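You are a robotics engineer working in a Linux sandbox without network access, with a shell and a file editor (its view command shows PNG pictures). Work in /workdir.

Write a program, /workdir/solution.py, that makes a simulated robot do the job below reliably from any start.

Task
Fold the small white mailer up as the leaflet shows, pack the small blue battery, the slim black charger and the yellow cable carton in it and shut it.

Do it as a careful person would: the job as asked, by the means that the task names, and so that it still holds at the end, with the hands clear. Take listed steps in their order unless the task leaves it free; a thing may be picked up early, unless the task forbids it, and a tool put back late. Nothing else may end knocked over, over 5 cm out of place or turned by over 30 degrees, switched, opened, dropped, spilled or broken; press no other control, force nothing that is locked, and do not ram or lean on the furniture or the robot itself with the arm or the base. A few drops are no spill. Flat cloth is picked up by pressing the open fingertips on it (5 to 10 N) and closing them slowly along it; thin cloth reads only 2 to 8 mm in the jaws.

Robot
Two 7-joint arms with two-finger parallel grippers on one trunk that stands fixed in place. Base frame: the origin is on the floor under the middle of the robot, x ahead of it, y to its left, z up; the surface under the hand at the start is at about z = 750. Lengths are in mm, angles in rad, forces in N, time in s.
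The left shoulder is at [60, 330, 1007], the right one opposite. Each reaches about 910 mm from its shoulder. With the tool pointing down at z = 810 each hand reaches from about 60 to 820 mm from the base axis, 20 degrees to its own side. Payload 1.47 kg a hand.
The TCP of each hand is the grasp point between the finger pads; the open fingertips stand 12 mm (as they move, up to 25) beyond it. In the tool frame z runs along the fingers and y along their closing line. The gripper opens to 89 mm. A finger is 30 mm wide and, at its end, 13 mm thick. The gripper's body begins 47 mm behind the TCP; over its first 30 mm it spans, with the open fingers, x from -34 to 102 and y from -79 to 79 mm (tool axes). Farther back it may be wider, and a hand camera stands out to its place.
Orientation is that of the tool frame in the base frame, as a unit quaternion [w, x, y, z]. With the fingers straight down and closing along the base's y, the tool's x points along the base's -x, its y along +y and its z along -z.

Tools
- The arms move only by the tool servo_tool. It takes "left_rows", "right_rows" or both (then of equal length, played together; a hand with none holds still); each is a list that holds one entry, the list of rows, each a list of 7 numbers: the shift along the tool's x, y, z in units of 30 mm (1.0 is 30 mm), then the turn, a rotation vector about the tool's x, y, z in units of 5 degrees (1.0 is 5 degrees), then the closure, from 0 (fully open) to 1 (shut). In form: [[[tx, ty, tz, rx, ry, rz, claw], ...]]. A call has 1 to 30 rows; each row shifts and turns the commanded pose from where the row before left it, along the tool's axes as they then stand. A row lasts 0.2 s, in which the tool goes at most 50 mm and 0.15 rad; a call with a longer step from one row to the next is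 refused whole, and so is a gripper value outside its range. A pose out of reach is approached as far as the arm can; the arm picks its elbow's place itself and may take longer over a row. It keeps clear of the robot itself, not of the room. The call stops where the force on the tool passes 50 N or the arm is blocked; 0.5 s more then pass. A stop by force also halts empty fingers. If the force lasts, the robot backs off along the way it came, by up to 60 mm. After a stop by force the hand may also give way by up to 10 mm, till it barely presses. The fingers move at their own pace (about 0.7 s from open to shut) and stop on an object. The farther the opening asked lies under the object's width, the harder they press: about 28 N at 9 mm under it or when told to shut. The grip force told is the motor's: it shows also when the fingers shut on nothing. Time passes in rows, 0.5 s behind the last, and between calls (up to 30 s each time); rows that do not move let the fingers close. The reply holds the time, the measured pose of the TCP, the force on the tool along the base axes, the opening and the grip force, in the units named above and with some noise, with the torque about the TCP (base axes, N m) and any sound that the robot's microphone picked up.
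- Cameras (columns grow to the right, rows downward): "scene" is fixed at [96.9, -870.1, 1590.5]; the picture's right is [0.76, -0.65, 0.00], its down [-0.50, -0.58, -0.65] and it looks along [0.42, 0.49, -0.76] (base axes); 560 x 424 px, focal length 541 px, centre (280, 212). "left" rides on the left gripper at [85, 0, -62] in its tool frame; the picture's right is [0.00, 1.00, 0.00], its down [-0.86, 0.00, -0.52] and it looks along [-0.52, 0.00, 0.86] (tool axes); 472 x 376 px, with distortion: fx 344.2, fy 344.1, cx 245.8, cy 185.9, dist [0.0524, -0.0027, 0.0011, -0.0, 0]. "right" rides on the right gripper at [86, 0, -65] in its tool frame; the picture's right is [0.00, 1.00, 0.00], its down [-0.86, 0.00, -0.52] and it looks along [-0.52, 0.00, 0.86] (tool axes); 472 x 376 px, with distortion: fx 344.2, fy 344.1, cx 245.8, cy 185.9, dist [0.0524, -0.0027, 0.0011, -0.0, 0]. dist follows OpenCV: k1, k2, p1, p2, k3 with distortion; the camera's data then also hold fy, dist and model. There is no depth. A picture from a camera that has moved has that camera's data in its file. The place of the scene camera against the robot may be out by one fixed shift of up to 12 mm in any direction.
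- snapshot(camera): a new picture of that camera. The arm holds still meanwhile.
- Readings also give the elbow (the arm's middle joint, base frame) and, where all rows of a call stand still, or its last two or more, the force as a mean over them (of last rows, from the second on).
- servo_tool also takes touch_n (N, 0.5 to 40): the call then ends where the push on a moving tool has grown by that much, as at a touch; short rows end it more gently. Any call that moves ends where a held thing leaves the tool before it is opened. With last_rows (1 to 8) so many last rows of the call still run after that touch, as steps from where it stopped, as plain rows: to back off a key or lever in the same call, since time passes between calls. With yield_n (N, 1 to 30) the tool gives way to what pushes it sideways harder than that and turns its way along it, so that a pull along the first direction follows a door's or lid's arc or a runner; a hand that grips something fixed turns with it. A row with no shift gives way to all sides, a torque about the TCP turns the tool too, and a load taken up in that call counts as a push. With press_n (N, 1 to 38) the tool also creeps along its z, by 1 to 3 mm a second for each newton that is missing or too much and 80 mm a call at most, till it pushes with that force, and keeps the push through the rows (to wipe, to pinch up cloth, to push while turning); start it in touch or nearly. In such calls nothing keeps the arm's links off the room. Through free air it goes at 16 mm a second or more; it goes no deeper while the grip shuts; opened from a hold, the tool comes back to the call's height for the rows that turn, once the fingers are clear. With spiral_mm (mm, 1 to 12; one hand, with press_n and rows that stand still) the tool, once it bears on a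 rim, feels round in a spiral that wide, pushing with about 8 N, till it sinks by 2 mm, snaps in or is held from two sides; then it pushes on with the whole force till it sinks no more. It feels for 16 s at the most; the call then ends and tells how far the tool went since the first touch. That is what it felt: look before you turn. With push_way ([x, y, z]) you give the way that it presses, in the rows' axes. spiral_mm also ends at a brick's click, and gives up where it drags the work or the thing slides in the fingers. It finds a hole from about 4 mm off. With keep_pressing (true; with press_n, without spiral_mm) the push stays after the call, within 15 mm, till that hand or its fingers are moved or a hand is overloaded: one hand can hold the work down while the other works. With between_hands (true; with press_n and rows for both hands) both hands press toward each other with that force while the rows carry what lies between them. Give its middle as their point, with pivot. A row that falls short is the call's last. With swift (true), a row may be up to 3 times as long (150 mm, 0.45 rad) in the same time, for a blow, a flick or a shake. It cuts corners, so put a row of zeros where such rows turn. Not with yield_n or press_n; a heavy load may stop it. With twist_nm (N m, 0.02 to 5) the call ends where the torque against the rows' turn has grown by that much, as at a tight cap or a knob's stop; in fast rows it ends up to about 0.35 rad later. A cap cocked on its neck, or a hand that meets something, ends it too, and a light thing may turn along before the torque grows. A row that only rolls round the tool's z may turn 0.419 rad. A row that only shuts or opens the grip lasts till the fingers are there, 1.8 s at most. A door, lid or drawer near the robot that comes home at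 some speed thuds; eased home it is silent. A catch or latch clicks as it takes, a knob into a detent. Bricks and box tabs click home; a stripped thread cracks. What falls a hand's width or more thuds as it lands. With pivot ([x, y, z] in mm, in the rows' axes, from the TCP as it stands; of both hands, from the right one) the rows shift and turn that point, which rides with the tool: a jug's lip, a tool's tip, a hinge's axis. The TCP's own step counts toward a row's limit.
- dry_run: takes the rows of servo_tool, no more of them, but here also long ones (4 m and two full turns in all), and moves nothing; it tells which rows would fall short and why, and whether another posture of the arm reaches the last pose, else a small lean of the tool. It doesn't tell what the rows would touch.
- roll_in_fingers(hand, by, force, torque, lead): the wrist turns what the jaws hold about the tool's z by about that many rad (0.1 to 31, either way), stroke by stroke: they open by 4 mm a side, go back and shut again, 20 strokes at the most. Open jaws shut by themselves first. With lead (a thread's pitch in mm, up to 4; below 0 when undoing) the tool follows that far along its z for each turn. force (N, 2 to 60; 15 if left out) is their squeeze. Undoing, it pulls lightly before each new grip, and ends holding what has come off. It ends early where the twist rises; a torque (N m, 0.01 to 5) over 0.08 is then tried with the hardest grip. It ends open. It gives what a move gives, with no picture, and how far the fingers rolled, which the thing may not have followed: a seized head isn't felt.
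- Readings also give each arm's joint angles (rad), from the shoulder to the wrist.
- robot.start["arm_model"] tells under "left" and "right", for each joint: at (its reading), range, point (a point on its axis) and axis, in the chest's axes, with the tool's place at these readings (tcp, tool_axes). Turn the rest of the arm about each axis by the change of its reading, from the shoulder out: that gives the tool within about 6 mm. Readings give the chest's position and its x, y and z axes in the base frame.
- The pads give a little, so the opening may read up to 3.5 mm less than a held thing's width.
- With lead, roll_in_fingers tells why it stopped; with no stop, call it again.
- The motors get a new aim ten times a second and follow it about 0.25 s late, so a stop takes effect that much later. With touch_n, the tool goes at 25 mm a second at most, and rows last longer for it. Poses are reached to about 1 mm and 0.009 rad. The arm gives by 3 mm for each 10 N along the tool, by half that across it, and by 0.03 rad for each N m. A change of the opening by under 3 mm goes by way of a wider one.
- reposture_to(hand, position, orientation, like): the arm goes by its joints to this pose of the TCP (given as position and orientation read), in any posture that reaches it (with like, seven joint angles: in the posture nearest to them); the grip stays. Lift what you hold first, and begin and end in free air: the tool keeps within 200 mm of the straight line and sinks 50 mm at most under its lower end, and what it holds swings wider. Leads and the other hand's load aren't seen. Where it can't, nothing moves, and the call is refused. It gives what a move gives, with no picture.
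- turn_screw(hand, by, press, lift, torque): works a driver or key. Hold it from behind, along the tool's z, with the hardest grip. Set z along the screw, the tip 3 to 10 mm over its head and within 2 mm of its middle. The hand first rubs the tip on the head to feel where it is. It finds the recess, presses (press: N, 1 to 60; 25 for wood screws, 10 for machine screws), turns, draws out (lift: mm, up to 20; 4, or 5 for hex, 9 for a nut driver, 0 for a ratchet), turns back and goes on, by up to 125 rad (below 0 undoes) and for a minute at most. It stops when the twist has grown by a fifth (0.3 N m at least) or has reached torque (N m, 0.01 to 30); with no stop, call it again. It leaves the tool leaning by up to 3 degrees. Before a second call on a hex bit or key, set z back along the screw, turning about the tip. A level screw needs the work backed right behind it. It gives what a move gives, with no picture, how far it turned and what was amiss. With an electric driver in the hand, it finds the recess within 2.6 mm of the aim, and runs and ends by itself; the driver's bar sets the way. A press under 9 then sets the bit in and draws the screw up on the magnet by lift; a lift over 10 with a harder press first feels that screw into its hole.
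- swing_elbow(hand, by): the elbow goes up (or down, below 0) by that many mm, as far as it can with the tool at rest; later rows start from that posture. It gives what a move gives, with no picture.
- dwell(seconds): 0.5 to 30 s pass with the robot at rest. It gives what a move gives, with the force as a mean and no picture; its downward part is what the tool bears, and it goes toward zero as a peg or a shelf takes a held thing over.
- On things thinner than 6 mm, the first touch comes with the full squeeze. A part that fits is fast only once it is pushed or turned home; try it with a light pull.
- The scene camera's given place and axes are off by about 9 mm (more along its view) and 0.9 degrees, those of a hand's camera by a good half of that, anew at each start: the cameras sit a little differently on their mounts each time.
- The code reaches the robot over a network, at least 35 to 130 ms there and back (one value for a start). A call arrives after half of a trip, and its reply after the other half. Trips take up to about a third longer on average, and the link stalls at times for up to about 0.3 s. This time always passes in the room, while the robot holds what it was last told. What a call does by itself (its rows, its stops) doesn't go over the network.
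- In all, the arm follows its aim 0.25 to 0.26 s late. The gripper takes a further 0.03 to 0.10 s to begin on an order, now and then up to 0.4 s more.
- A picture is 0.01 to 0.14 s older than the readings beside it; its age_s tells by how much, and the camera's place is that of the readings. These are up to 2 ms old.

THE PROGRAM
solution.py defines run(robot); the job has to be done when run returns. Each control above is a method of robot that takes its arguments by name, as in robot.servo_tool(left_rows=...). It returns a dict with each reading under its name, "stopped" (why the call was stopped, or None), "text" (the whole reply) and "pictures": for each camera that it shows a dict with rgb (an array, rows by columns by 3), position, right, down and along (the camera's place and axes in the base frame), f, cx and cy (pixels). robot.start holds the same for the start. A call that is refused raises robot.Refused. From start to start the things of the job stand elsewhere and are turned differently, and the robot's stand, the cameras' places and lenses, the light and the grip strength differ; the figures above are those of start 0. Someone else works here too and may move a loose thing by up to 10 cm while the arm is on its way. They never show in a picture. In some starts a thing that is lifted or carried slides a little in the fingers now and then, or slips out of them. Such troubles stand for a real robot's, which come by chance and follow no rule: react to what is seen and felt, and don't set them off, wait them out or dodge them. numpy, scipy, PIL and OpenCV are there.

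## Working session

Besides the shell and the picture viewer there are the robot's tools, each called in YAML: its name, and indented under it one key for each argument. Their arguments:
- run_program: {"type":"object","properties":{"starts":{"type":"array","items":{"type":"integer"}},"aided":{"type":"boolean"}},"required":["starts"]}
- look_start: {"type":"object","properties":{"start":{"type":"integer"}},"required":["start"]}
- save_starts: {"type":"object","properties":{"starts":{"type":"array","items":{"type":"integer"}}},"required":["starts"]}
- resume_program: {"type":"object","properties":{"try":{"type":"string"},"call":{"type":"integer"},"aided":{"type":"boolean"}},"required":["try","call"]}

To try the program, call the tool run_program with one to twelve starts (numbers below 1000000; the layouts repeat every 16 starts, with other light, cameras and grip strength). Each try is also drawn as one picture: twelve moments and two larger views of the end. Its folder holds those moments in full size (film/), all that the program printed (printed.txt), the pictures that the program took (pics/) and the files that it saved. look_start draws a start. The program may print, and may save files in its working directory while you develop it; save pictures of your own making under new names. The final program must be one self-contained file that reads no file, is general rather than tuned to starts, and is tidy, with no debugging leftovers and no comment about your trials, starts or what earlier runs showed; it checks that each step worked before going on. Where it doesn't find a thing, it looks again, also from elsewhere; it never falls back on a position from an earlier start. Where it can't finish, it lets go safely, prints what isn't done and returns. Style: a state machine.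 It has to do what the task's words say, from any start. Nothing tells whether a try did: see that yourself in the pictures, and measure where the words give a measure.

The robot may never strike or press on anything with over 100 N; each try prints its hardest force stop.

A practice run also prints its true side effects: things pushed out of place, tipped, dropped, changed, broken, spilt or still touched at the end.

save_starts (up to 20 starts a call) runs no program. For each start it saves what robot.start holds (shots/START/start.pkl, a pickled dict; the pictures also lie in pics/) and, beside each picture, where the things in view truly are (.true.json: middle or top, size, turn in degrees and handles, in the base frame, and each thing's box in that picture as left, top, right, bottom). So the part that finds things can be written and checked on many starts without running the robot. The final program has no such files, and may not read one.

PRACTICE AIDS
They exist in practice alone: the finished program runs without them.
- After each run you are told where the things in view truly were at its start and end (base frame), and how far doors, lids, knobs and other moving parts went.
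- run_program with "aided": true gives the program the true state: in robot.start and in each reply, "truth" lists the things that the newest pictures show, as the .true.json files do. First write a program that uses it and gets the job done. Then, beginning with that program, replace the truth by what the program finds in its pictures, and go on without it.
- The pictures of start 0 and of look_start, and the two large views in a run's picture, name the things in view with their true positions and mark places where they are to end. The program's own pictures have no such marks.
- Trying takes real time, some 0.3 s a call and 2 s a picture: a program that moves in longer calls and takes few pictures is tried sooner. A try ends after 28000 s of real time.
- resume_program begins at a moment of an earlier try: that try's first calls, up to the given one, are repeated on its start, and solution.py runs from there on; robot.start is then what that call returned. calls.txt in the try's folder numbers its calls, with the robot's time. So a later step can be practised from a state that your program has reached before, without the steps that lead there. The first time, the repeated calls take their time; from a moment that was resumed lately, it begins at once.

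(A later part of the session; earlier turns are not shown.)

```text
Trouble in "shut the lid": the mailer is not where it was
Trouble in "shut the lid": the fingers met the top of the front wall
The mailer is folded, packed and shut.

start 134: the program ran to its end; ended at 698 s after 330 calls; force stops 0; side effects: none; picture: runs/079_start134/film.png
truly, at the start (base frame, mm): small white mailer middle [571.0, 96.0, 751.0], turned -50.0 degrees; small blue battery middle [681.0, 348.0, 759.0], turned 177.0 degrees; small white mailer inside top [574.0, 98.0, 753.0], turned -50.0 degrees; slim black charger middle [795.0, -64.0, 758.0], turned -29.0 degrees; yellow cable carton middle [789.0, -208.0, 758.0], turned -32.0 degrees; small white mailer right front ear middle [578.0, -39.0, 751.0], turned to -0.0 degrees (shut 90.0, open 0.0); small white mailer front wall middle [508.0, 42.0, 751.0], turned to 0.0 degrees (shut 90.0, open 0.0); small white mailer left inner wall middle [449.0, 240.0, 751.0], turned to -0.0 degrees (shut 90.0, open 0.0); small white mailer left wall top middle [471.0, 214.0, 751.0], turned to -0.0 degrees (shut 90.0, open 0.0); small white mailer left outer wall middle [493.0, 187.0, 751.0], turned to -0.0 degrees (shut 90.0, open 0.0); small white mailer left front ear middle [439.0, 125.0, 751.0], turned to -0.0 degrees (shut 90.0, open 0.0); small white mailer right outer wall middle [649.0, 4.0, 751.0], turned to -0.0 degrees (shut 90.0, open 0.0); small white mailer right wall top middle [671.0, -22.0, 751.0], turned to -0.0 degrees (shut 90.0, open 0.0); small white mailer left back ear middle [564.0, 230.0, 751.0], turned to 0.0 degrees (shut 90.0, open 0.0); small white mailer right inner wall middle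 [693.0, -48.0, 751.0], turned to -0.0 degrees (shut 90.0, open 0.0); red switch of the socket block middle [530.0, 455.0, 778.0], turned to -12.0 degrees (shut -12.0, open 12.0)
truly, at the end (base frame, mm): small white mailer left wall top middle [437.0, 158.0, 815.0], turned to 86.4 degrees (shut 90.0, open 0.0); small white mailer left outer wall middle [437.0, 161.0, 783.0], turned to 89.6 degrees (shut 90.0, open 0.0); small white mailer left lid wing middle [439.0, 149.0, 789.0], turned to 90.3 degrees (shut 90.0, open 0.0); small white mailer left inner wall middle [437.0, 154.0, 784.0], turned to 92.9 degrees (shut 90.0, open 0.0); small white mailer left front ear middle [405.0, 158.0, 784.0], turned to 89.4 degrees (shut 90.0, open 0.0); small white mailer right wall top middle [436.0, -13.0, 814.0], turned to 92.2 degrees (shut 90.0, open 0.0); small white mailer lid middle [438.0, 73.0, 812.0], turned to 92.6 degrees (shut 90.0, open 0.0); small white mailer right outer wall middle [436.0, -16.0, 783.0], turned to 89.5 degrees (shut 90.0, open 0.0); small white mailer right lid wing middle [439.0, -4.0, 789.0], turned to 90.5 degrees (shut 90.0, open 0.0); small white mailer right front ear middle [404.0, -12.0, 784.0], turned to 89.4 degrees (shut 90.0, open 0.0); small white mailer right inner wall middle [436.0, -9.0, 784.0], turned to 87.2 degrees (shut 90.0, open 0.0); small white mailer back wall middle [488.0, 72.0, 783.0], turned to 90.0 degrees (shut 90.0, open 0.0); small white mailer tuck flap middle [388.0, 73.0, 782.0], turned to 86.7 degrees (shut 90.0, open 0.0); small white mailer front wall middle [382.0, 73.0, 783.0], turned to 84.3 degrees (shut 90.0, open 0.0)
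truly, parts that move: small white mailer right front ear turns from 90 (shut) to 0 (open) degrees: -0 at the start, -27.9 to 172 on the way, 89.4 at the end; small white mailer front wall turns from 90 (shut) to 0 (open) degrees: 0 at the start, 0 to 147.4 on the way, 84.3 at the end; small white mailer left inner wall turns from 90 (shut) to 0 (open) degrees: -0 at the start, -0 to 100.6 on the way, 92.9 at the end; small white mailer left wall top turns from 90 (shut) to 0 (open) degrees: -0 at the start, -0 to 96.3 on the way, 86.4 at the end; small white mailer left outer wall turns from 90 (shut) to 0 (open) degrees: -0 at the start, -0 to 90.7 on the way, 89.6 at the end; small white mailer left front ear turns from 90 (shut) to 0 (open) degrees: -0 at the start, -27.9 to 172 on the way, 89.4 at the end; small white mailer right outer wall turns from 90 (shut) to 0 (open) degrees: -0 at the start, -0 to 90.7 on the way, 89.5 at the end; small white mailer right wall top turns from 90 (shut) to 0 (open) degrees: -0 at the start, -1.1 to 96.2 on the way, 92.2 at the end
The mailer is folded, packed and shut.

start 136: the program ran to its end; ended at 726 s after 352 calls; force stops 0; side effects: none; picture: runs/079_start136/film.png
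truly, at the start (base frame, mm): small white mailer middle [484.0, 35.0, 751.0], turned -89.0 degrees; small blue battery middle [651.0, 280.0, 759.0], turned -34.0 degrees; small white mailer inside top [488.0, 35.0, 753.0], turned -89.0 degrees; slim black charger middle [575.0, -246.0, 758.0], turned 107.0 degrees; yellow cable carton middle [587.0, -321.0, 758.0], turned -111.0 degrees; small white mailer right inner wall middle [486.0, -154.0, 751.0], turned to 0.0 degrees (shut 90.0, open 0.0); small white mailer right wall top middle [485.0, -120.0, 751.0], turned to -0.0 degrees (shut 90.0, open 0.0); small white mailer left front ear middle [401.0, 141.0, 751.0], turned to -0.0 degrees (shut 90.0, open 0.0); small white mailer right front ear middle [403.0, -74.0, 751.0], turned to -0.0 degrees (shut 90.0, open 0.0); small white mailer right outer wall middle [485.0, -85.0, 751.0], turned to -0.0 degrees (shut 90.0, open 0.0); small white mailer front wall middle [401.0, 34.0, 751.0], turned to 0.0 degrees (shut 90.0, open 0.0); small white mailer left outer wall middle [482.0, 155.0, 751.0], turned to -0.0 degrees (shut 90.0, open 0.0); small white mailer left wall top middle [482.0, 190.0, 751.0], turned to -0.0 degrees (shut 90.0, open 0.0); small white mailer left inner wall middle [481.0, 224.0, 751.0], turned to 0.0 degrees (shut 90.0, open 0.0); small white mailer right back ear middle [566.0, -72.0, 751.0], turned to 0.0 degrees (shut 90.0, open 0.0); small white mailer left back ear middle [564.0, 143.0, 751.0], turned to 0.0 degrees (shut 90.0, open 0.0)
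truly, at the end (base frame, mm): small white mailer left wall top middle [385.0, 109.0, 815.0], turned to 87.9 degrees (shut 90.0, open 0.0); small white mailer left outer wall middle [385.0, 112.0, 783.0], turned to 89.5 degrees (shut 90.0, open 0.0); small white mailer left lid wing middle [388.0, 100.0, 789.0], turned to 90.5 degrees (shut 90.0, open 0.0); small white mailer left inner wall middle [385.0, 105.0, 784.0], turned to 91.4 degrees (shut 90.0, open 0.0); small white mailer left front ear middle [352.0, 108.0, 784.0], turned to 89.4 degrees (shut 90.0, open 0.0); small white mailer right wall top middle [386.0, -62.0, 814.0], turned to 90.8 degrees (shut 90.0, open 0.0); small white mailer lid middle [387.0, 23.0, 812.0], turned to 92.8 degrees (shut 90.0, open 0.0); small white mailer right outer wall middle [386.0, -65.0, 783.0], turned to 89.5 degrees (shut 90.0, open 0.0); small white mailer right lid wing middle [389.0, -53.0, 789.0], turned to 90.6 degrees (shut 90.0, open 0.0); small white mailer right front ear middle [354.0, -62.0, 784.0], turned to 89.4 degrees (shut 90.0, open 0.0); small white mailer right inner wall middle [386.0, -58.0, 784.0], turned to 88.6 degrees (shut 90.0, open 0.0); small white mailer back wall middle [437.0, 24.0, 783.0], turned to 89.8 degrees (shut 90.0, open 0.0); small white mailer tuck flap middle [337.0, 23.0, 782.0], turned to 86.5 degrees (shut 90.0, open 0.0); small white mailer front wall middle [330.0, 23.0, 783.0], turned to 83.8 degrees (shut 90.0, open 0.0)
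truly, parts that move: small white mailer right inner wall turns from 90 (shut) to 0 (open) degrees: 0 at the start, -0.2 to 104.9 on the way, 88.6 at the end; small white mailer right wall top turns from 90 (shut) to 0 (open) degrees: -0 at the start, -1 to 96.1 on the way, 90.8 at the end; small white mailer left front ear turns from 90 (shut) to 0 (open) degrees: -0 at the start, -35.7 to 172 on the way, 89.4 at the end; small white mailer right front ear turns from 90 (shut) to 0 (open) degrees: -0 at the start, -35.7 to 172 on the way, 89.4 at the end; small white mailer right outer wall turns from 90 (shut) to 0 (open) degrees: -0 at the start, -0 to 90.8 on the way, 89.5 at the end; small white mailer front wall turns from 90 (shut) to 0 (open) degrees: 0 at the start, 0 to 149.6 on the way, 83.8 at the end; small white mailer left outer wall turns from 90 (shut) to 0 (open) degrees: -0 at the start, -0 to 90.7 on the way, 89.5 at the end; small white mailer left wall top turns from 90 (shut) to 0 (open) degrees: -0 at the start, -0 to 97.2 on the way, 87.9 at the end
Trouble in "pack the battery": the small blue battery is not in the fingers
The mailer is folded, packed and shut.

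start 137: the program ran to its end; ended at 878 s after 468 calls; force stops 0; side effects: none; picture: runs/079_start137/film.png
truly, at the start (base frame, mm): small white mailer middle [613.0, 115.0, 751.0], turned 3.0 degrees; small blue battery middle [635.0, 436.0, 759.0], turned 129.0 degrees; small white mailer inside top [613.0, 119.0, 753.0], turned 3.0 degrees; slim black charger middle [742.0, -61.0, 758.0], turned -30.0 degrees; yellow cable carton middle [733.0, -169.0, 758.0], turned 28.0 degrees; small white mailer left lid wing middle [504.0, 273.0, 751.0], turned to 0.0 degrees (shut 90.0, open 0.0); small white mailer left back ear middle [501.0, 190.0, 751.0], turned to 0.0 degrees (shut 90.0, open 0.0); small white mailer left inner wall middle [425.0, 104.0, 751.0], turned to -0.0 degrees (shut 90.0, open 0.0); small white mailer left wall top middle [459.0, 106.0, 751.0], turned to -0.0 degrees (shut 90.0, open 0.0); small white mailer left front ear middle [511.0, 28.0, 751.0], turned to -0.0 degrees (shut 90.0, open 0.0); small white mailer left outer wall middle [494.0, 108.0, 751.0], turned to -0.0 degrees (shut 90.0, open 0.0); small white mailer lid middle [603.0, 280.0, 751.0], turned to -0.0 degrees (shut 90.0, open 0.0); small white mailer tuck flap middle [599.0, 357.0, 751.0], turned to -0.0 degrees (shut 90.0, open 0.0); small white mailer back wall middle [608.0, 198.0, 751.0], turned to -0.0 degrees (shut 90.0, open 0.0); small white mailer front wall middle [618.0, 33.0, 751.0], turned to 0.0 degrees (shut 90.0, open 0.0)
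truly, at the end (base frame, mm): small white mailer middle [453.0, 86.0, 751.0], turned -93.0 degrees; small blue battery middle [446.0, 89.0, 762.0], turned 87.0 degrees; small white mailer inside top [457.0, 86.0, 753.0], turned -93.0 degrees; slim black charger middle [463.0, 140.0, 761.0], turned -93.0 degrees; yellow cable carton middle [454.0, 36.0, 761.0], turned 87.0 degrees; small white mailer tuck flap middle [529.0, 81.0, 940.0], turned to 0.9 degrees (shut 90.0, open 0.0); small white mailer lid middle [518.0, 82.0, 864.0], turned to -1.5 degrees (shut 90.0, open 0.0); small white mailer right wall top middle [448.0, 1.0, 815.0], turned to 90.2 degrees (shut 90.0, open 0.0); small white mailer right lid wing middle [512.0, -18.0, 863.0], turned to 0.2 degrees (shut 90.0, open 0.0); small white mailer left lid wing middle [500.0, 155.0, 867.0], turned to 102.8 degrees (shut 90.0, open 0.0); small white mailer front wall middle [398.0, 89.0, 783.0], turned to 84.6 degrees (shut 90.0, open 0.0); small white mailer right front ear middle [416.0, 3.0, 784.0], turned to 89.4 degrees (shut 90.0, open 0.0); small white mailer right inner wall middle [448.0, 5.0, 784.0], turned to 89.1 degrees (shut 90.0, open 0.0); small white mailer left wall top middle [457.0, 171.0, 815.0], turned to 88.9 degrees (shut 90.0, open 0.0); small white mailer right outer wall middle [448.0, -3.0, 783.0], turned to 89.5 degrees (shut 90.0, open 0.0); small white mailer right back ear middle [480.0, -1.0, 784.0], turned to 89.4 degrees (shut 90.0, open 0.0)
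truly, parts that move: small white mailer left lid wing turns from 90 (shut) to 0 (open) degrees: 0 at the start, 0 to 172 on the way, 102.8 at the end; small white mailer left back ear turns from 90 (shut) to 0 (open) degrees: 0 at the start, -42.2 to 172 on the way, 89.4 at the end; small white mailer left inner wall turns from 90 (shut) to 0 (open) degrees: -0 at the start, -0 to 102.1 on the way, 90.4 at the end; small white mailer left wall top turns from 90 (shut) to 0 (open) degrees: -0 at the start, -0 to 96.4 on the way, 88.9 at the end; small white mailer left front ear turns from 90 (shut) to 0 (open) degrees: -0 at the start, -31.3 to 172 on the way, 89.4 at the end; small white mailer left outer wall turns from 90 (shut) to 0 (open) degrees: -0 at the start, -0 to 90.7 on the way, 89.5 at the end; small white mailer lid turns from 90 (shut) to 0 (open) degrees: -0 at the start, -6.8 to 9.1 on the way, -1.5 at the end; small white mailer tuck flap turns from 90 (shut) to 0 (open) degrees: -0 at the start, -0 to 3 on the way, 0.9 at the end
Trouble in "fold the left wing": the wing still stands out
Trouble in "fold the left wing": the wing still stands out
Trouble in "fold the left wing": the wing still stands out
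Trouble in "fold the left wing": the wing still stands out
Trouble in "fold the left wing": the wing still stands out
Trouble in "fold the left wing": the wing still stands out
Trouble in "fold the left wing": the wing still stands out
Trouble in "fold the left wing": the wing still stands out
Not done: fold the left wing, fold the right wing, fold the flap, shut the lid

start 138: the program ran to its end; ended at 695 s after 347 calls; force stops 0; side effects: none; picture: runs/079_start138/film.png
truly, at the start (base frame, mm): small white mailer middle [409.0, 86.0, 751.0], turned -121.0 degrees; small blue battery middle [665.0, 170.0, 759.0], turned -147.0 degrees; small white mailer inside top [412.0, 84.0, 753.0], turned -121.0 degrees; slim black charger middle [704.0, -88.0, 758.0], turned -147.0 degrees; yellow cable carton middle [539.0, -253.0, 758.0], turned 126.0 degrees; small white mailer left inner wall middle [507.0, 247.0, 751.0], turned to -0.0 degrees (shut 90.0, open 0.0); small white mailer left wall top middle [489.0, 218.0, 751.0], turned to -0.0 degrees (shut 90.0, open 0.0); small white mailer left outer wall middle [471.0, 189.0, 751.0], turned to -0.0 degrees (shut 90.0, open 0.0); small white mailer left front ear middle [395.0, 220.0, 751.0], turned to -0.0 degrees (shut 90.0, open 0.0); small white mailer left back ear middle [534.0, 136.0, 751.0], turned to 0.0 degrees (shut 90.0, open 0.0); red switch of the socket block middle [430.0, 455.0, 778.0], turned to -12.0 degrees (shut -12.0, open 12.0); small white mailer front wall middle [338.0, 129.0, 751.0], turned to 0.0 degrees (shut 90.0, open 0.0); small white mailer right lid wing middle [498.0, -85.0, 751.0], turned to 0.0 degrees (shut 90.0, open 0.0); small white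 mailer right back ear middle [423.0, -48.0, 751.0], turned to 0.0 degrees (shut 90.0, open 0.0); small white mailer back wall middle [480.0, 43.0, 751.0], turned to -0.0 degrees (shut 90.0, open 0.0); small white mailer left lid wing middle [601.0, 86.0, 751.0], turned to 0.0 degrees (shut 90.0, open 0.0)
truly, at the end (base frame, mm): small white mailer left wall top middle [381.0, 157.0, 815.0], turned to 85.1 degrees (shut 90.0, open 0.0); small white mailer left outer wall middle [381.0, 160.0, 783.0], turned to 89.6 degrees (shut 90.0, open 0.0); small white mailer left lid wing middle [384.0, 148.0, 789.0], turned to 90.8 degrees (shut 90.0, open 0.0); small white mailer left inner wall middle [381.0, 153.0, 784.0], turned to 94.2 degrees (shut 90.0, open 0.0); small white mailer left front ear middle [350.0, 158.0, 783.0], turned to 89.4 degrees (shut 90.0, open 0.0); small white mailer right wall top middle [377.0, -13.0, 814.0], turned to 94.2 degrees (shut 90.0, open 0.0); small white mailer lid middle [381.0, 72.0, 812.0], turned to 93.0 degrees (shut 90.0, open 0.0); small white mailer right outer wall middle [377.0, -17.0, 783.0], turned to 89.6 degrees (shut 90.0, open 0.0); small white mailer right lid wing middle [381.0, -5.0, 789.0], turned to 91.0 degrees (shut 90.0, open 0.0); small white mailer right inner wall middle [377.0, -9.0, 783.0], turned to 85.1 degrees (shut 90.0, open 0.0); small white mailer right front ear middle [346.0, -12.0, 783.0], turned to 89.4 degrees (shut 90.0, open 0.0); small white mailer back wall middle [431.0, 71.0, 783.0], turned to 89.6 degrees (shut 90.0, open 0.0); small white mailer tuck flap middle [331.0, 73.0, 782.0], turned to 86.3 degrees (shut 90.0, open 0.0); small white mailer front wall middle [325.0, 73.0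, 783.0], turned to 84.8 degrees (shut 90.0, open 0.0)
truly, parts that move: small white mailer left inner wall turns from 90 (shut) to 0 (open) degrees: -0 at the start, -0 to 101.9 on the way, 94.2 at the end; small white mailer left wall top turns from 90 (shut) to 0 (open) degrees: -0 at the start, -0 to 97.6 on the way, 85.1 at the end; small white mailer left outer wall turns from 90 (shut) to 0 (open) degrees: -0 at the start, -0 to 90.6 on the way, 89.6 at the end; small white mailer left front ear turns from 90 (shut) to 0 (open) degrees: -0 at the start, -29.9 to 172 on the way, 89.4 at the end; small white mailer left back ear turns from 90 (shut) to 0 (open) degrees: 0 at the start, -45.1 to 172 on the way, 89.4 at the end; red switch of the socket block turns from -12 (shut) to 12 (open) degrees: -12 at the start, -12 to -12 on the way, -12 at the end; small white mailer front wall turns from 90 (shut) to 0 (open) degrees: 0 at the start, 0 to 148 on the way, 84.8 at the end; small white mailer right lid wing turns from 90 (shut) to 0 (open) degrees: 0 at the start, 0 to 172 on the way, 91 at the end
The mailer is folded, packed and shut.

start 139: the program ran to its end; ended at 772 s after 362 calls; force stops 0; side effects: none; picture: runs/079_start139/film.png
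truly, at the start (base frame, mm): small white mailer middle [580.0, -80.0, 751.0], turned -83.0 degrees; small blue battery middle [708.0, 208.0, 759.0], turned 17.0 degrees; small white mailer inside top [584.0, -79.0, 753.0], turned -83.0 degrees; slim black charger middle [728.0, -272.0, 758.0], turned -133.0 degrees; yellow cable carton middle [795.0, -387.0, 758.0], turned -79.0 degrees; small white mailer left inner wall middle [555.0, 108.0, 751.0], turned to -0.0 degrees (shut 90.0, open 0.0); small white mailer left front ear middle [485.0, 17.0, 751.0], turned to -0.0 degrees (shut 90.0, open 0.0); small white mailer left wall top middle [560.0, 74.0, 751.0], turned to -0.0 degrees (shut 90.0, open 0.0); small white mailer left outer wall middle [564.0, 39.0, 751.0], turned to -0.0 degrees (shut 90.0, open 0.0); small white mailer right front ear middle [512.0, -197.0, 751.0], turned to -0.0 degrees (shut 90.0, open 0.0); red switch of the socket block middle [530.0, 355.0, 778.0], turned to -12.0 degrees (shut -12.0, open 12.0); small white mailer left back ear middle [647.0, 37.0, 751.0], turned to 0.0 degrees (shut 90.0, open 0.0); small white mailer front wall middle [498.0, -90.0, 751.0], turned to 0.0 degrees (shut 90.0, open 0.0); small white mailer right inner wall middle [604.0, -267.0, 751.0], turned to -0.0 degrees (shut 90.0, open 0.0); small white mailer right wall top middle [599.0, -233.0, 751.0], turned to -0.0 degrees (shut 90.0, open 0.0); small white mailer right outer wall middle [595.0, -199.0, 751.0], turned to -0.0 degrees (shut 90.0, open 0.0)
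truly, at the end (base frame, mm): small white mailer left wall top middle [451.0, 94.0, 815.0], turned to 84.5 degrees (shut 90.0, open 0.0); small white mailer left outer wall middle [451.0, 97.0, 783.0], turned to 89.6 degrees (shut 90.0, open 0.0); small white mailer left lid wing middle [454.0, 85.0, 789.0], turned to 90.9 degrees (shut 90.0, open 0.0); small white mailer left inner wall middle [451.0, 90.0, 784.0], turned to 94.8 degrees (shut 90.0, open 0.0); small white mailer left front ear middle [419.0, 94.0, 784.0], turned to 89.4 degrees (shut 90.0, open 0.0); small white mailer right wall top middle [450.0, -77.0, 814.0], turned to 90.9 degrees (shut 90.0, open 0.0); small white mailer lid middle [452.0, 9.0, 812.0], turned to 92.8 degrees (shut 90.0, open 0.0); small white mailer right outer wall middle [450.0, -80.0, 783.0], turned to 89.5 degrees (shut 90.0, open 0.0); small white mailer right lid wing middle [453.0, -68.0, 789.0], turned to 90.4 degrees (shut 90.0, open 0.0); small white mailer right front ear middle [418.0, -76.0, 784.0], turned to 89.4 degrees (shut 90.0, open 0.0); small white mailer right inner wall middle [450.0, -73.0, 784.0], turned to 88.5 degrees (shut 90.0, open 0.0); small white mailer back wall middle [502.0, 8.0, 783.0], turned to 89.9 degrees (shut 90.0, open 0.0); small white mailer tuck flap middle [402.0, 9.0, 782.0], turned to 86.5 degrees (shut 90.0, open 0.0); small white mailer front wall middle [396.0, 9.0, 783.0], turned to 83.8 degrees (shut 90.0, open 0.0)
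truly, parts that move: small white mailer left inner wall turns from 90 (shut) to 0 (open) degrees: -0 at the start, -0 to 109.1 on the way, 94.8 at the end; small white mailer left front ear turns from 90 (shut) to 0 (open) degrees: -0 at the start, -0 to 172 on the way, 89.4 at the end; small white mailer left wall top turns from 90 (shut) to 0 (open) degrees: -0 at the start, -0 to 94.3 on the way, 84.5 at the end; small white mailer left outer wall turns from 90 (shut) to 0 (open) degrees: -0 at the start, -0 to 90.8 on the way, 89.6 at the end; small white mailer right front ear turns from 90 (shut) to 0 (open) degrees: -0 at the start, -0.5 to 172 on the way, 89.4 at the end; red switch of the socket block turns from -12 (shut) to 12 (open) degrees: -12 at the start, -12 to -12 on the way, -12 at the end; small white mailer left back ear turns from 90 (shut) to 0 (open) degrees: 0 at the start, -38.7 to 172 on the way, 89.4 at the end; small white mailer front wall turns from 90 (shut) to 0 (open) degrees: 0 at the start, 0 to 132.9 on the way, 83.8 at the end
Trouble in "pack the charger": there was nothing under the fingers
The mailer is folded, packed and shut.

start 141: the program ran to its end; ended at 729 s after 347 calls; force stops 0; side effects: none; picture: runs/079_start141/film.png
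truly, at the start (base frame, mm): small white mailer middle [457.0, -38.0, 751.0], turned 162.0 degrees; small blue battery middle [528.0, 151.0, 759.0], turned 45.0 degrees; small white mailer inside top [456.0, -41.0, 753.0], turned 162.0 degrees; slim black charger middle [645.0, -216.0, 758.0], turned -44.0 degrees; yellow cable carton middle [636.0, -340.0, 758.0], turned -56.0 degrees; small white mailer tuck flap middle [384.0, -268.0, 751.0], turned to -0.0 degrees (shut 90.0, open 0.0); small white mailer right front ear middle [380.0, 73.0, 751.0], turned to -0.0 degrees (shut 90.0, open 0.0); small white mailer front wall middle [482.0, 41.0, 751.0], turned to 0.0 degrees (shut 90.0, open 0.0); small white mailer left lid wing middle [503.0, -225.0, 751.0], turned to 0.0 degrees (shut 90.0, open 0.0); small white mailer lid middle [408.0, -194.0, 751.0], turned to -0.0 degrees (shut 90.0, open 0.0); small white mailer right outer wall middle [343.0, -1.0, 751.0], turned to -0.0 degrees (shut 90.0, open 0.0); small white mailer right wall top middle [310.0, 9.0, 751.0], turned to -0.0 degrees (shut 90.0, open 0.0); small white mailer left front ear middle [585.0, 8.0, 751.0], turned to -0.0 degrees (shut 90.0, open 0.0); small white mailer right lid wing middle [312.0, -164.0, 751.0], turned to 0.0 degrees (shut 90.0, open 0.0); small white mailer left back ear middle [535.0, -148.0, 751.0], turned to 0.0 degrees (shut 90.0, open 0.0); small white mailer back wall middle [432.0, -117.0, 751.0], turned to -0.0 degrees (shut 90.0, open 0.0)
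truly, at the end (base frame, mm): small white mailer left wall top middle [379.0, 42.0, 814.0], turned to 90.4 degrees (shut 90.0, open 0.0); small white mailer left outer wall middle [379.0, 45.0, 783.0], turned to 89.5 degrees (shut 90.0, open 0.0); small white mailer left lid wing middle [382.0, 33.0, 789.0], turned to 90.7 degrees (shut 90.0, open 0.0); small white mailer left inner wall middle [379.0, 38.0, 784.0], turned to 88.9 degrees (shut 90.0, open 0.0); small white mailer left front ear middle [347.0, 42.0, 784.0], turned to 89.4 degrees (shut 90.0, open 0.0); small white mailer right wall top middle [379.0, -129.0, 814.0], turned to 92.2 degrees (shut 90.0, open 0.0); small white mailer lid middle [381.0, -44.0, 812.0], turned to 92.9 degrees (shut 90.0, open 0.0); small white mailer right outer wall middle [379.0, -132.0, 783.0], turned to 89.5 degrees (shut 90.0, open 0.0); small white mailer right lid wing middle [382.0, -120.0, 789.0], turned to 91.0 degrees (shut 90.0, open 0.0); small white mailer right inner wall middle [379.0, -125.0, 784.0], turned to 87.2 degrees (shut 90.0, open 0.0); small white mailer right front ear middle [347.0, -129.0, 784.0], turned to 89.5 degrees (shut 90.0, open 0.0); small white mailer back wall middle [431.0, -44.0, 783.0], turned to 89.7 degrees (shut 90.0, open 0.0); small white mailer tuck flap middle [331.0, -43.0, 782.0], turned to 86.3 degrees (shut 90.0, open 0.0); small white mailer front wall middle [324.0, -43.0, 783.0], turned to 84.2 degrees (shut 90.0, open 0.0); mailer leaflet middle [544.0, -620.0, 883.0], turned -90.0 degrees; pale pouch with a shower cap middle [786.0, -299.0, 759.0]
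truly, parts that move: small white mailer tuck flap turns from 90 (shut) to 0 (open) degrees: -0 at the start, -0 to 112.3 on the way, 86.3 at the end; small white mailer right front ear turns from 90 (shut) to 0 (open) degrees: -0 at the start, -27.9 to 172 on the way, 89.5 at the end; small white mailer front wall turns from 90 (shut) to 0 (open) degrees: 0 at the start, 0 to 147.3 on the way, 84.2 at the end; small white mailer left lid wing turns from 90 (shut) to 0 (open) degrees: 0 at the start, 0 to 172 on the way, 90.7 at the end; small white mailer lid turns from 90 (shut) to 0 (open) degrees: -0 at the start, -6.6 to 93 on the way, 92.9 at the end; small white mailer right outer wall turns from 90 (shut) to 0 (open) degrees: -0 at the start, -0 to 90.7 on the way, 89.5 at the end; small white mailer right wall top turns from 90 (shut) to 0 (open) degrees: -0 at the start, -1.3 to 96.4 on the way, 92.2 at the end; small white mailer left front ear turns from 90 (shut) to 0 (open) degrees: -0 at the start, -27.9 to 172 on the way, 89.4 at the end
The mailer is folded, packed and shut.

start 143: the program ran to its end; ended at 735 s after 361 calls; force stops 0; side effects: none; picture: runs/079_start143/film.png
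truly, at the start (base frame, mm): small white mailer middle [478.0, 22.0, 751.0], turned -81.0 degrees; small blue battery middle [532.0, 260.0, 759.0], turned 156.0 degrees; small white mailer inside top [482.0, 23.0, 753.0], turned -81.0 degrees; slim black charger middle [591.0, -327.0, 758.0], turned 149.0 degrees; yellow cable carton middle [651.0, -177.0, 758.0], turned -46.0 degrees; small white mailer left back ear middle [542.0, 141.0, 751.0], turned to 0.0 degrees (shut 90.0, open 0.0); small white mailer left lid wing middle [625.0, 146.0, 751.0], turned to 0.0 degrees (shut 90.0, open 0.0); small white mailer left inner wall middle [449.0, 209.0, 752.0], turned to 0.0 degrees (shut 90.0, open 0.0); small white mailer left wall top middle [454.0, 175.0, 752.0], turned to 0.0 degrees (shut 90.0, open 0.0); small white mailer left outer wall middle [459.0, 141.0, 752.0], turned to 0.0 degrees (shut 90.0, open 0.0); small white mailer lid middle [640.0, 47.0, 751.0], turned to -0.0 degrees (shut 90.0, open 0.0); small white mailer back wall middle [560.0, 35.0, 751.0], turned to -0.0 degrees (shut 90.0, open 0.0); small white mailer tuck flap middle [717.0, 59.0, 751.0], turned to -0.0 degrees (shut 90.0, open 0.0); small white mailer left front ear middle [381.0, 116.0, 751.0], turned to 0.0 degrees (shut 90.0, open 0.0); mailer leaflet middle [595.0, -617.0, 883.0], turned -91.0 degrees; small white mailer front wall middle [396.0, 10.0, 751.0], turned to 0.0 degrees (shut 90.0, open 0.0)
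truly, at the end (base frame, mm): small white mailer left wall top middle [380.0, 88.0, 815.0], turned to 84.9 degrees (shut 90.0, open 0.0); small white mailer left outer wall middle [380.0, 92.0, 783.0], turned to 89.6 degrees (shut 90.0, open 0.0); small white mailer left lid wing middle [383.0, 80.0, 789.0], turned to 89.7 degrees (shut 90.0, open 0.0); small white mailer left inner wall middle [380.0, 85.0, 784.0], turned to 94.4 degrees (shut 90.0, open 0.0); small white mailer left front ear middle [348.0, 89.0, 784.0], turned to 89.4 degrees (shut 90.0, open 0.0); small white mailer right wall top middle [376.0, -82.0, 814.0], turned to 93.9 degrees (shut 90.0, open 0.0); small white mailer lid middle [380.0, 3.0, 812.0], turned to 93.7 degrees (shut 90.0, open 0.0); small white mailer right outer wall middle [375.0, -85.0, 783.0], turned to 89.6 degrees (shut 90.0, open 0.0); small white mailer right lid wing middle [380.0, -74.0, 789.0], turned to 90.7 degrees (shut 90.0, open 0.0); small white mailer right front ear middle [344.0, -81.0, 784.0], turned to 89.4 degrees (shut 90.0, open 0.0); small white mailer right inner wall middle [376.0, -78.0, 783.0], turned to 85.5 degrees (shut 90.0, open 0.0); small white mailer back wall middle [430.0, 2.0, 783.0], turned to 88.9 degrees (shut 90.0, open 0.0); small white mailer tuck flap middle [330.0, 4.0, 782.0], turned to 85.5 degrees (shut 90.0, open 0.0); small white mailer front wall middle [323.0, 4.0, 783.0], turned to 84.7 degrees (shut 90.0, open 0.0)
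truly, parts that move: small white mailer left back ear turns from 90 (shut) to 0 (open) degrees: 0 at the start, -41.4 to 172 on the way, 89.4 at the end; small white mailer left lid wing turns from 90 (shut) to 0 (open) degrees: 0 at the start, 0 to 172 on the way, 89.7 at the end; small white mailer left inner wall turns from 90 (shut) to 0 (open) degrees: 0 at the start, 0 to 109.1 on the way, 94.4 at the end; small white mailer left wall top turns from 90 (shut) to 0 (open) degrees: 0 at the start, -0.2 to 95.3 on the way, 84.9 at the end; small white mailer left outer wall turns from 90 (shut) to 0 (open) degrees: 0 at the start, -0.1 to 90.8 on the way, 89.6 at the end; small white mailer lid turns from 90 (shut) to 0 (open) degrees: -0 at the start, -5.1 to 93.7 on the way, 93.7 at the end; small white mailer back wall turns from 90 (shut) to 0 (open) degrees: -0 at the start, -0 to 152.8 on the way, 88.9 at the end; small white mailer tuck flap turns from 90 (shut) to 0 (open) degrees: -0 at the start, -1.4 to 111.3 on the way, 85.5 at the end
The mailer is folded, packed and shut.
```

```bash
cd /workdir; wc -l dev/*.py | tail -20; grep -n "def stands_out" -A60 dev/b_eyes.py | head -110
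```

```text
   255 dev/s1.py
   199 dev/s1_flow3.py
   189 dev/s1_flow6.py
     8 dev/sheet.py
  1705 dev/sol067.py
  1745 dev/sol068.py
  1777 dev/sol070.py
    19 dev/t_j7.py
    30 dev/t_rp.py
    35 dev/vb.py
    22 dev/vc.py
    18 dev/ve.py
    33 dev/vi.py
    23 dev/vis.py
    16 dev/vp.py
    14 dev/vs.py
    30 dev/vt.py
    16 dev/x1.py
    40 dev/x2.py
 11511 total
295:    def stands_out(view, frame, angles, changes):
296-        """The share of card in the place that the mailer would take up besides, if some creases stood otherwise."""
297-        expected, unfolded = (view.mask(frame.world(outline) for outline, _ in folded(creases).values())
298-                              for creases in (angles, {**angles, **changes}))
299-        place = unfolded > cv2.dilate(expected, np.ones((11, 11)))
300-        log('   stands out', list(changes)[0], place.sum(), view.card[place].sum().round(), view.table[place].sum().round()) #D
301-        return view.card[place].sum() / (view.card[place].sum() + view.table[place].sum() + 60)
302-
303-    @staticmethod
304-    def table_edge(views, before):
305-        """The x of the table's front edge: a step from floor to table that all views place alike."""
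306-        total = 0.
307-        for view in views:
308-            table, top, known = (view.plan(image, (330, 0), 100, 2.) for image in
309-                                 (view.table, np.maximum(view.table, view.card), np.ones_like(view.table)))
310-            total = total + (table[4:] * (1 - top[:-4]) * (known[:-4] > 0.99)).mean(1)
311-        x = 134. + 2 * np.arange(len(total))
312-        total = np.convolve(total, np.ones(3), 'same') * (x < before)
313-        return x[total.argmax()] if total.max() > 0.4 else None
314-
315-    @staticmethod
316-    def find_thing(views, thing, near, span, packed=False):
317-        """The score and the place of a thing; its width lies along the place's yaw."""
318-        def images(view):
319-            colour = view.colour(thing.colour, near, packed)
320-            whole = view.smoothed(colour, cv2.MORPH_CLOSE, near, thing.label)
321-            bare = ramp(view.pale, 0.86, 0.74) if span > 100 else 1   # a wide search keeps to the bare table
322-            ground = (1 - colour) * bare
323-            return 2 * whole - 1, 2 * ground - 1
324-
325-        top = np.array([(x * thing.width / 2, y * thing.length / 2, thing.height)
326-                        for x, y in ((-1, -1), (1, -1), (1, 1), (-1, 1))])
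327-        low = top - thing.height * Z * (0.3 if thing is CARTON else 1)   # the carton's sides are as dark as the table
328-        outlines = [top] + [np.array([top[i - 1], top[i], low[i], low[i - 1]]) for i in range(4)]
329-        place = search(views, images, outlines, near, span, range(0, 180, 12), 3., 9)[1]
330-        return search(views, images, outlines, place, 12, place.yaw + np.arange(-9, 9.1, 1.5), 1., 7)
331-
```

```bash
cd /workdir; grep -n "def fold_wing" -A75 dev/c_job.py; grep -n "stands out" runs/079_start137/log.txt | head -20; ls runs/079_start137 runs/079_start137/pics | head -80
```

```text
691:    def fold_wing(self, hand):
692-        R = from_the_side(-10)
693-        self.hold(OTHER[hand], swing=True)
694-        self.travel({hand: [tip_at((170, -10, 125), R), behind_wing(0, 50, 28)]})
695-        self.swing_in(hand, behind_wing)
696-        angles = {**self.angles, f'{hand} wing': 90.}
697-        self.hands.say('wing', **{hand[0] + 'lw': 90}) #D
698-        self.travel({hand: [tip_at((150, 0, 170), R), FROM_BESIDE]})
699-        if self.eyes.stands_out(self.eyes.view(hand), self.hands.frame, angles, {f'{hand} wing': 20.}) > 0.5:
700-            raise Trouble('the wing still stands out')
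701-        self.angles = angles
702-
703-    # ------------------------------------------------------------ packing
704-
705-    def obstacles(self, thing):
706-        """The mailer, the other things, and whatever may stand beyond the things on the right and at the back."""
707-        frame, far = self.hands.frame, 2000.
708-        mailer = [(frame, (-90, -60, 0), (90, 60, RIM)), (frame, (-132, 45, 0), (132, 90, 160)),
709-                  (frame, (-78, 45, 0), (78, 95, 222))]
710-        others = [(place, (-other.width / 2, -other.length / 2, 0), (other.width / 2, other.length / 2, other.height))
711-                  for other, place in self.loose.items() if other is not thing]
712-        beyond = [(BASE, (self.edge + 455, -far, 0), (far, far, 130)),
713-                  (BASE, (self.edge + 200, -far, 0), (far, self.fence[thing], 270))]
714-        return mailer + others + beyond
715-
716-    def room(self, hand, thing, place, way):
717-        """The least margin of a hand that comes down to a thing."""
718-        obstacles, path = self.obstacles(thing), [*descent(way), way]
719-        margins = [clearance(place.world(way.p), place.axes @ way.R, FULL_OPENING * (1 - way.claw), obstacles)
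720-                   for way in path]
721-        if min(margins) > -10:
722-            margins += [self.ease(hand, place, way)[0] for way in path[::2]]
723-        return min(margins)
724-
725-    def best_grasp(self, hand, thing, place):
726-        """The margin and the pose of the better grasp across a thing's width."""
727-        ways = [tip_at((0, 0, thing.height - 10), grip(camera, camera, 10), thing.width + 24) for camera in (90, 270)]
728-        return max(((self.room(hand, thing, place, way), way) for way in ways), key=lambda option: option[0])
729-
730-    def park(self, *hands):
731-        """Takes hands to their own sides, higher than the lid."""
732-        self.travel({hand: [mirrored(self.hands.risen(hand, 150), SIDE[hand]),
733-                            tip_at((220, 10, OVER_LID), grip(250))] for hand in hands})
734-
735-    def seek_things(self):
736-        """Finds the things that are not packed yet."""
737-        wanted = [thing for thing in (BATTERY, CHARGER, CARTON) if thing not in self.packed]
738-        self.park(*HANDS)
739-        frame, scores = self.hands.frame, {}
740-        for x, y, lean in ((150, 170, 0), (70, 260, 10), (190, 110, 15), (-20, 200, 20)):
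741-            views = self.views_from({
742-                hand: tip_at((frame.x + x, frame.y - side * y, 300), grip(180 - 15 * side, 0, lean), FULL_OPENING)
743-                for hand, side in SIDE.items()})
744-            self.hands.keep('seek', views, frame=tuple(self.hands.frame), edge=self.edge) #D
745-            for thing in wanted:
746-                score, place = max(self.eyes.find_thing([view], thing, (self.edge + 200, view.eye[1]), 280)
747-                                   for view in views)
748-                self.hands.saw(thing, score, place) #D
749-                if score > scores.get(thing, 0.58):
750-                    scores[thing], self.loose[thing] = score, place
751-            if all(scores.get(thing, 0.) > 0.68 for thing in wanted):
752-                break
753-        for thing, place in self.loose.items():
754-            self.fence[thing] = min(self.fence.get(thing, math.inf), place.y - 40, frame.y - 250)
755-
756-    def approach(self, hand, thing, way):
757-        """Goes near a way in a thing's frame and finds the thing anew.  Returns the way in the mailer's frame."""
758-        before = self.loose[thing]
759-        self.hands.travel({hand: descent(self.within(before, way))})
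760-        views = [self.eyes.view(hand)]
761-        score, place = self.eyes.find_thing(views, thing, before, 45)
762-        self.hands.saw(thing, score, place); self.hands.keep('closer', views, frame=tuple(before), thing=thing.name) #D
763-        place = place._replace(yaw=before.yaw + wrap(2 * (place.yaw - before.yaw)) / 2)
764-        if score < 0.45 or norm(place.origin - before.origin) > 20 or abs(place.yaw - before.yaw) > 20:
765-            missed, self.missed = self.missed, before
766-            if norm(missed.origin - before.origin) > 6:
167:   stands out left wing 1198 464.0 184.0
168:TROUBLE the wing still stands out
179:   stands out left wing 1179 480.0 179.0
180:TROUBLE the wing still stands out
191:   stands out left wing 1280 523.0 188.0
192:TROUBLE the wing still stands out
203:   stands out left wing 1343 581.0 194.0
204:TROUBLE the wing still stands out
215:   stands out left wing 1166 400.0 210.0
216:TROUBLE the wing still stands out
227:   stands out left wing 1185 353.0 271.0
228:TROUBLE the wing still stands out
239:   stands out left wing 1264 373.0 284.0
240:TROUBLE the wing still stands out
251:   stands out left wing 1336 461.0 271.0
252:TROUBLE the wing still stands out
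runs/079_start137:
calls.txt
closer_218.pkl
closer_229.pkl
closer_243.pkl
closer_252.pkl
closer_266.pkl
film
film.png
log.txt
look_013.pkl
look_019.pkl
look_041.pkl
look_069.pkl
look_075.pkl
look_095.pkl
look_102.pkl
look_120.pkl
look_127.pkl
look_141.pkl
look_175.pkl
look_182.pkl
look_235.pkl
look_240.pkl
look_258.pkl
look_263.pkl
look_272.pkl
look_277.pkl
look_282.pkl
look_289.pkl
look_306.pkl
look_313.pkl
look_330.pkl
look_337.pkl
look_354.pkl
look_361.pkl
look_378.pkl
look_385.pkl
look_402.pkl
look_409.pkl
look_426.pkl
look_433.pkl
look_450.pkl
look_457.pkl
pics
printed.txt
seek_215.pkl
solution.py
survey_009.pkl

runs/079_start137/pics:
000_left.json
000_left.png
000_right.json
000_right.png
000_scene.json
000_scene.png
004_left.json
004_left.png
005_right.json
005_right.png
010_left.json
010_left.png
011_right.json
011_right.png
017_right.json
017_right.png
024_right.json
024_right.png
052_right.json
052_right.png
087_left.json
087_left.png
093_left.json
093_left.png
117_left.json
117_left.png
125_right.json
125_right.png
147_right.json
```

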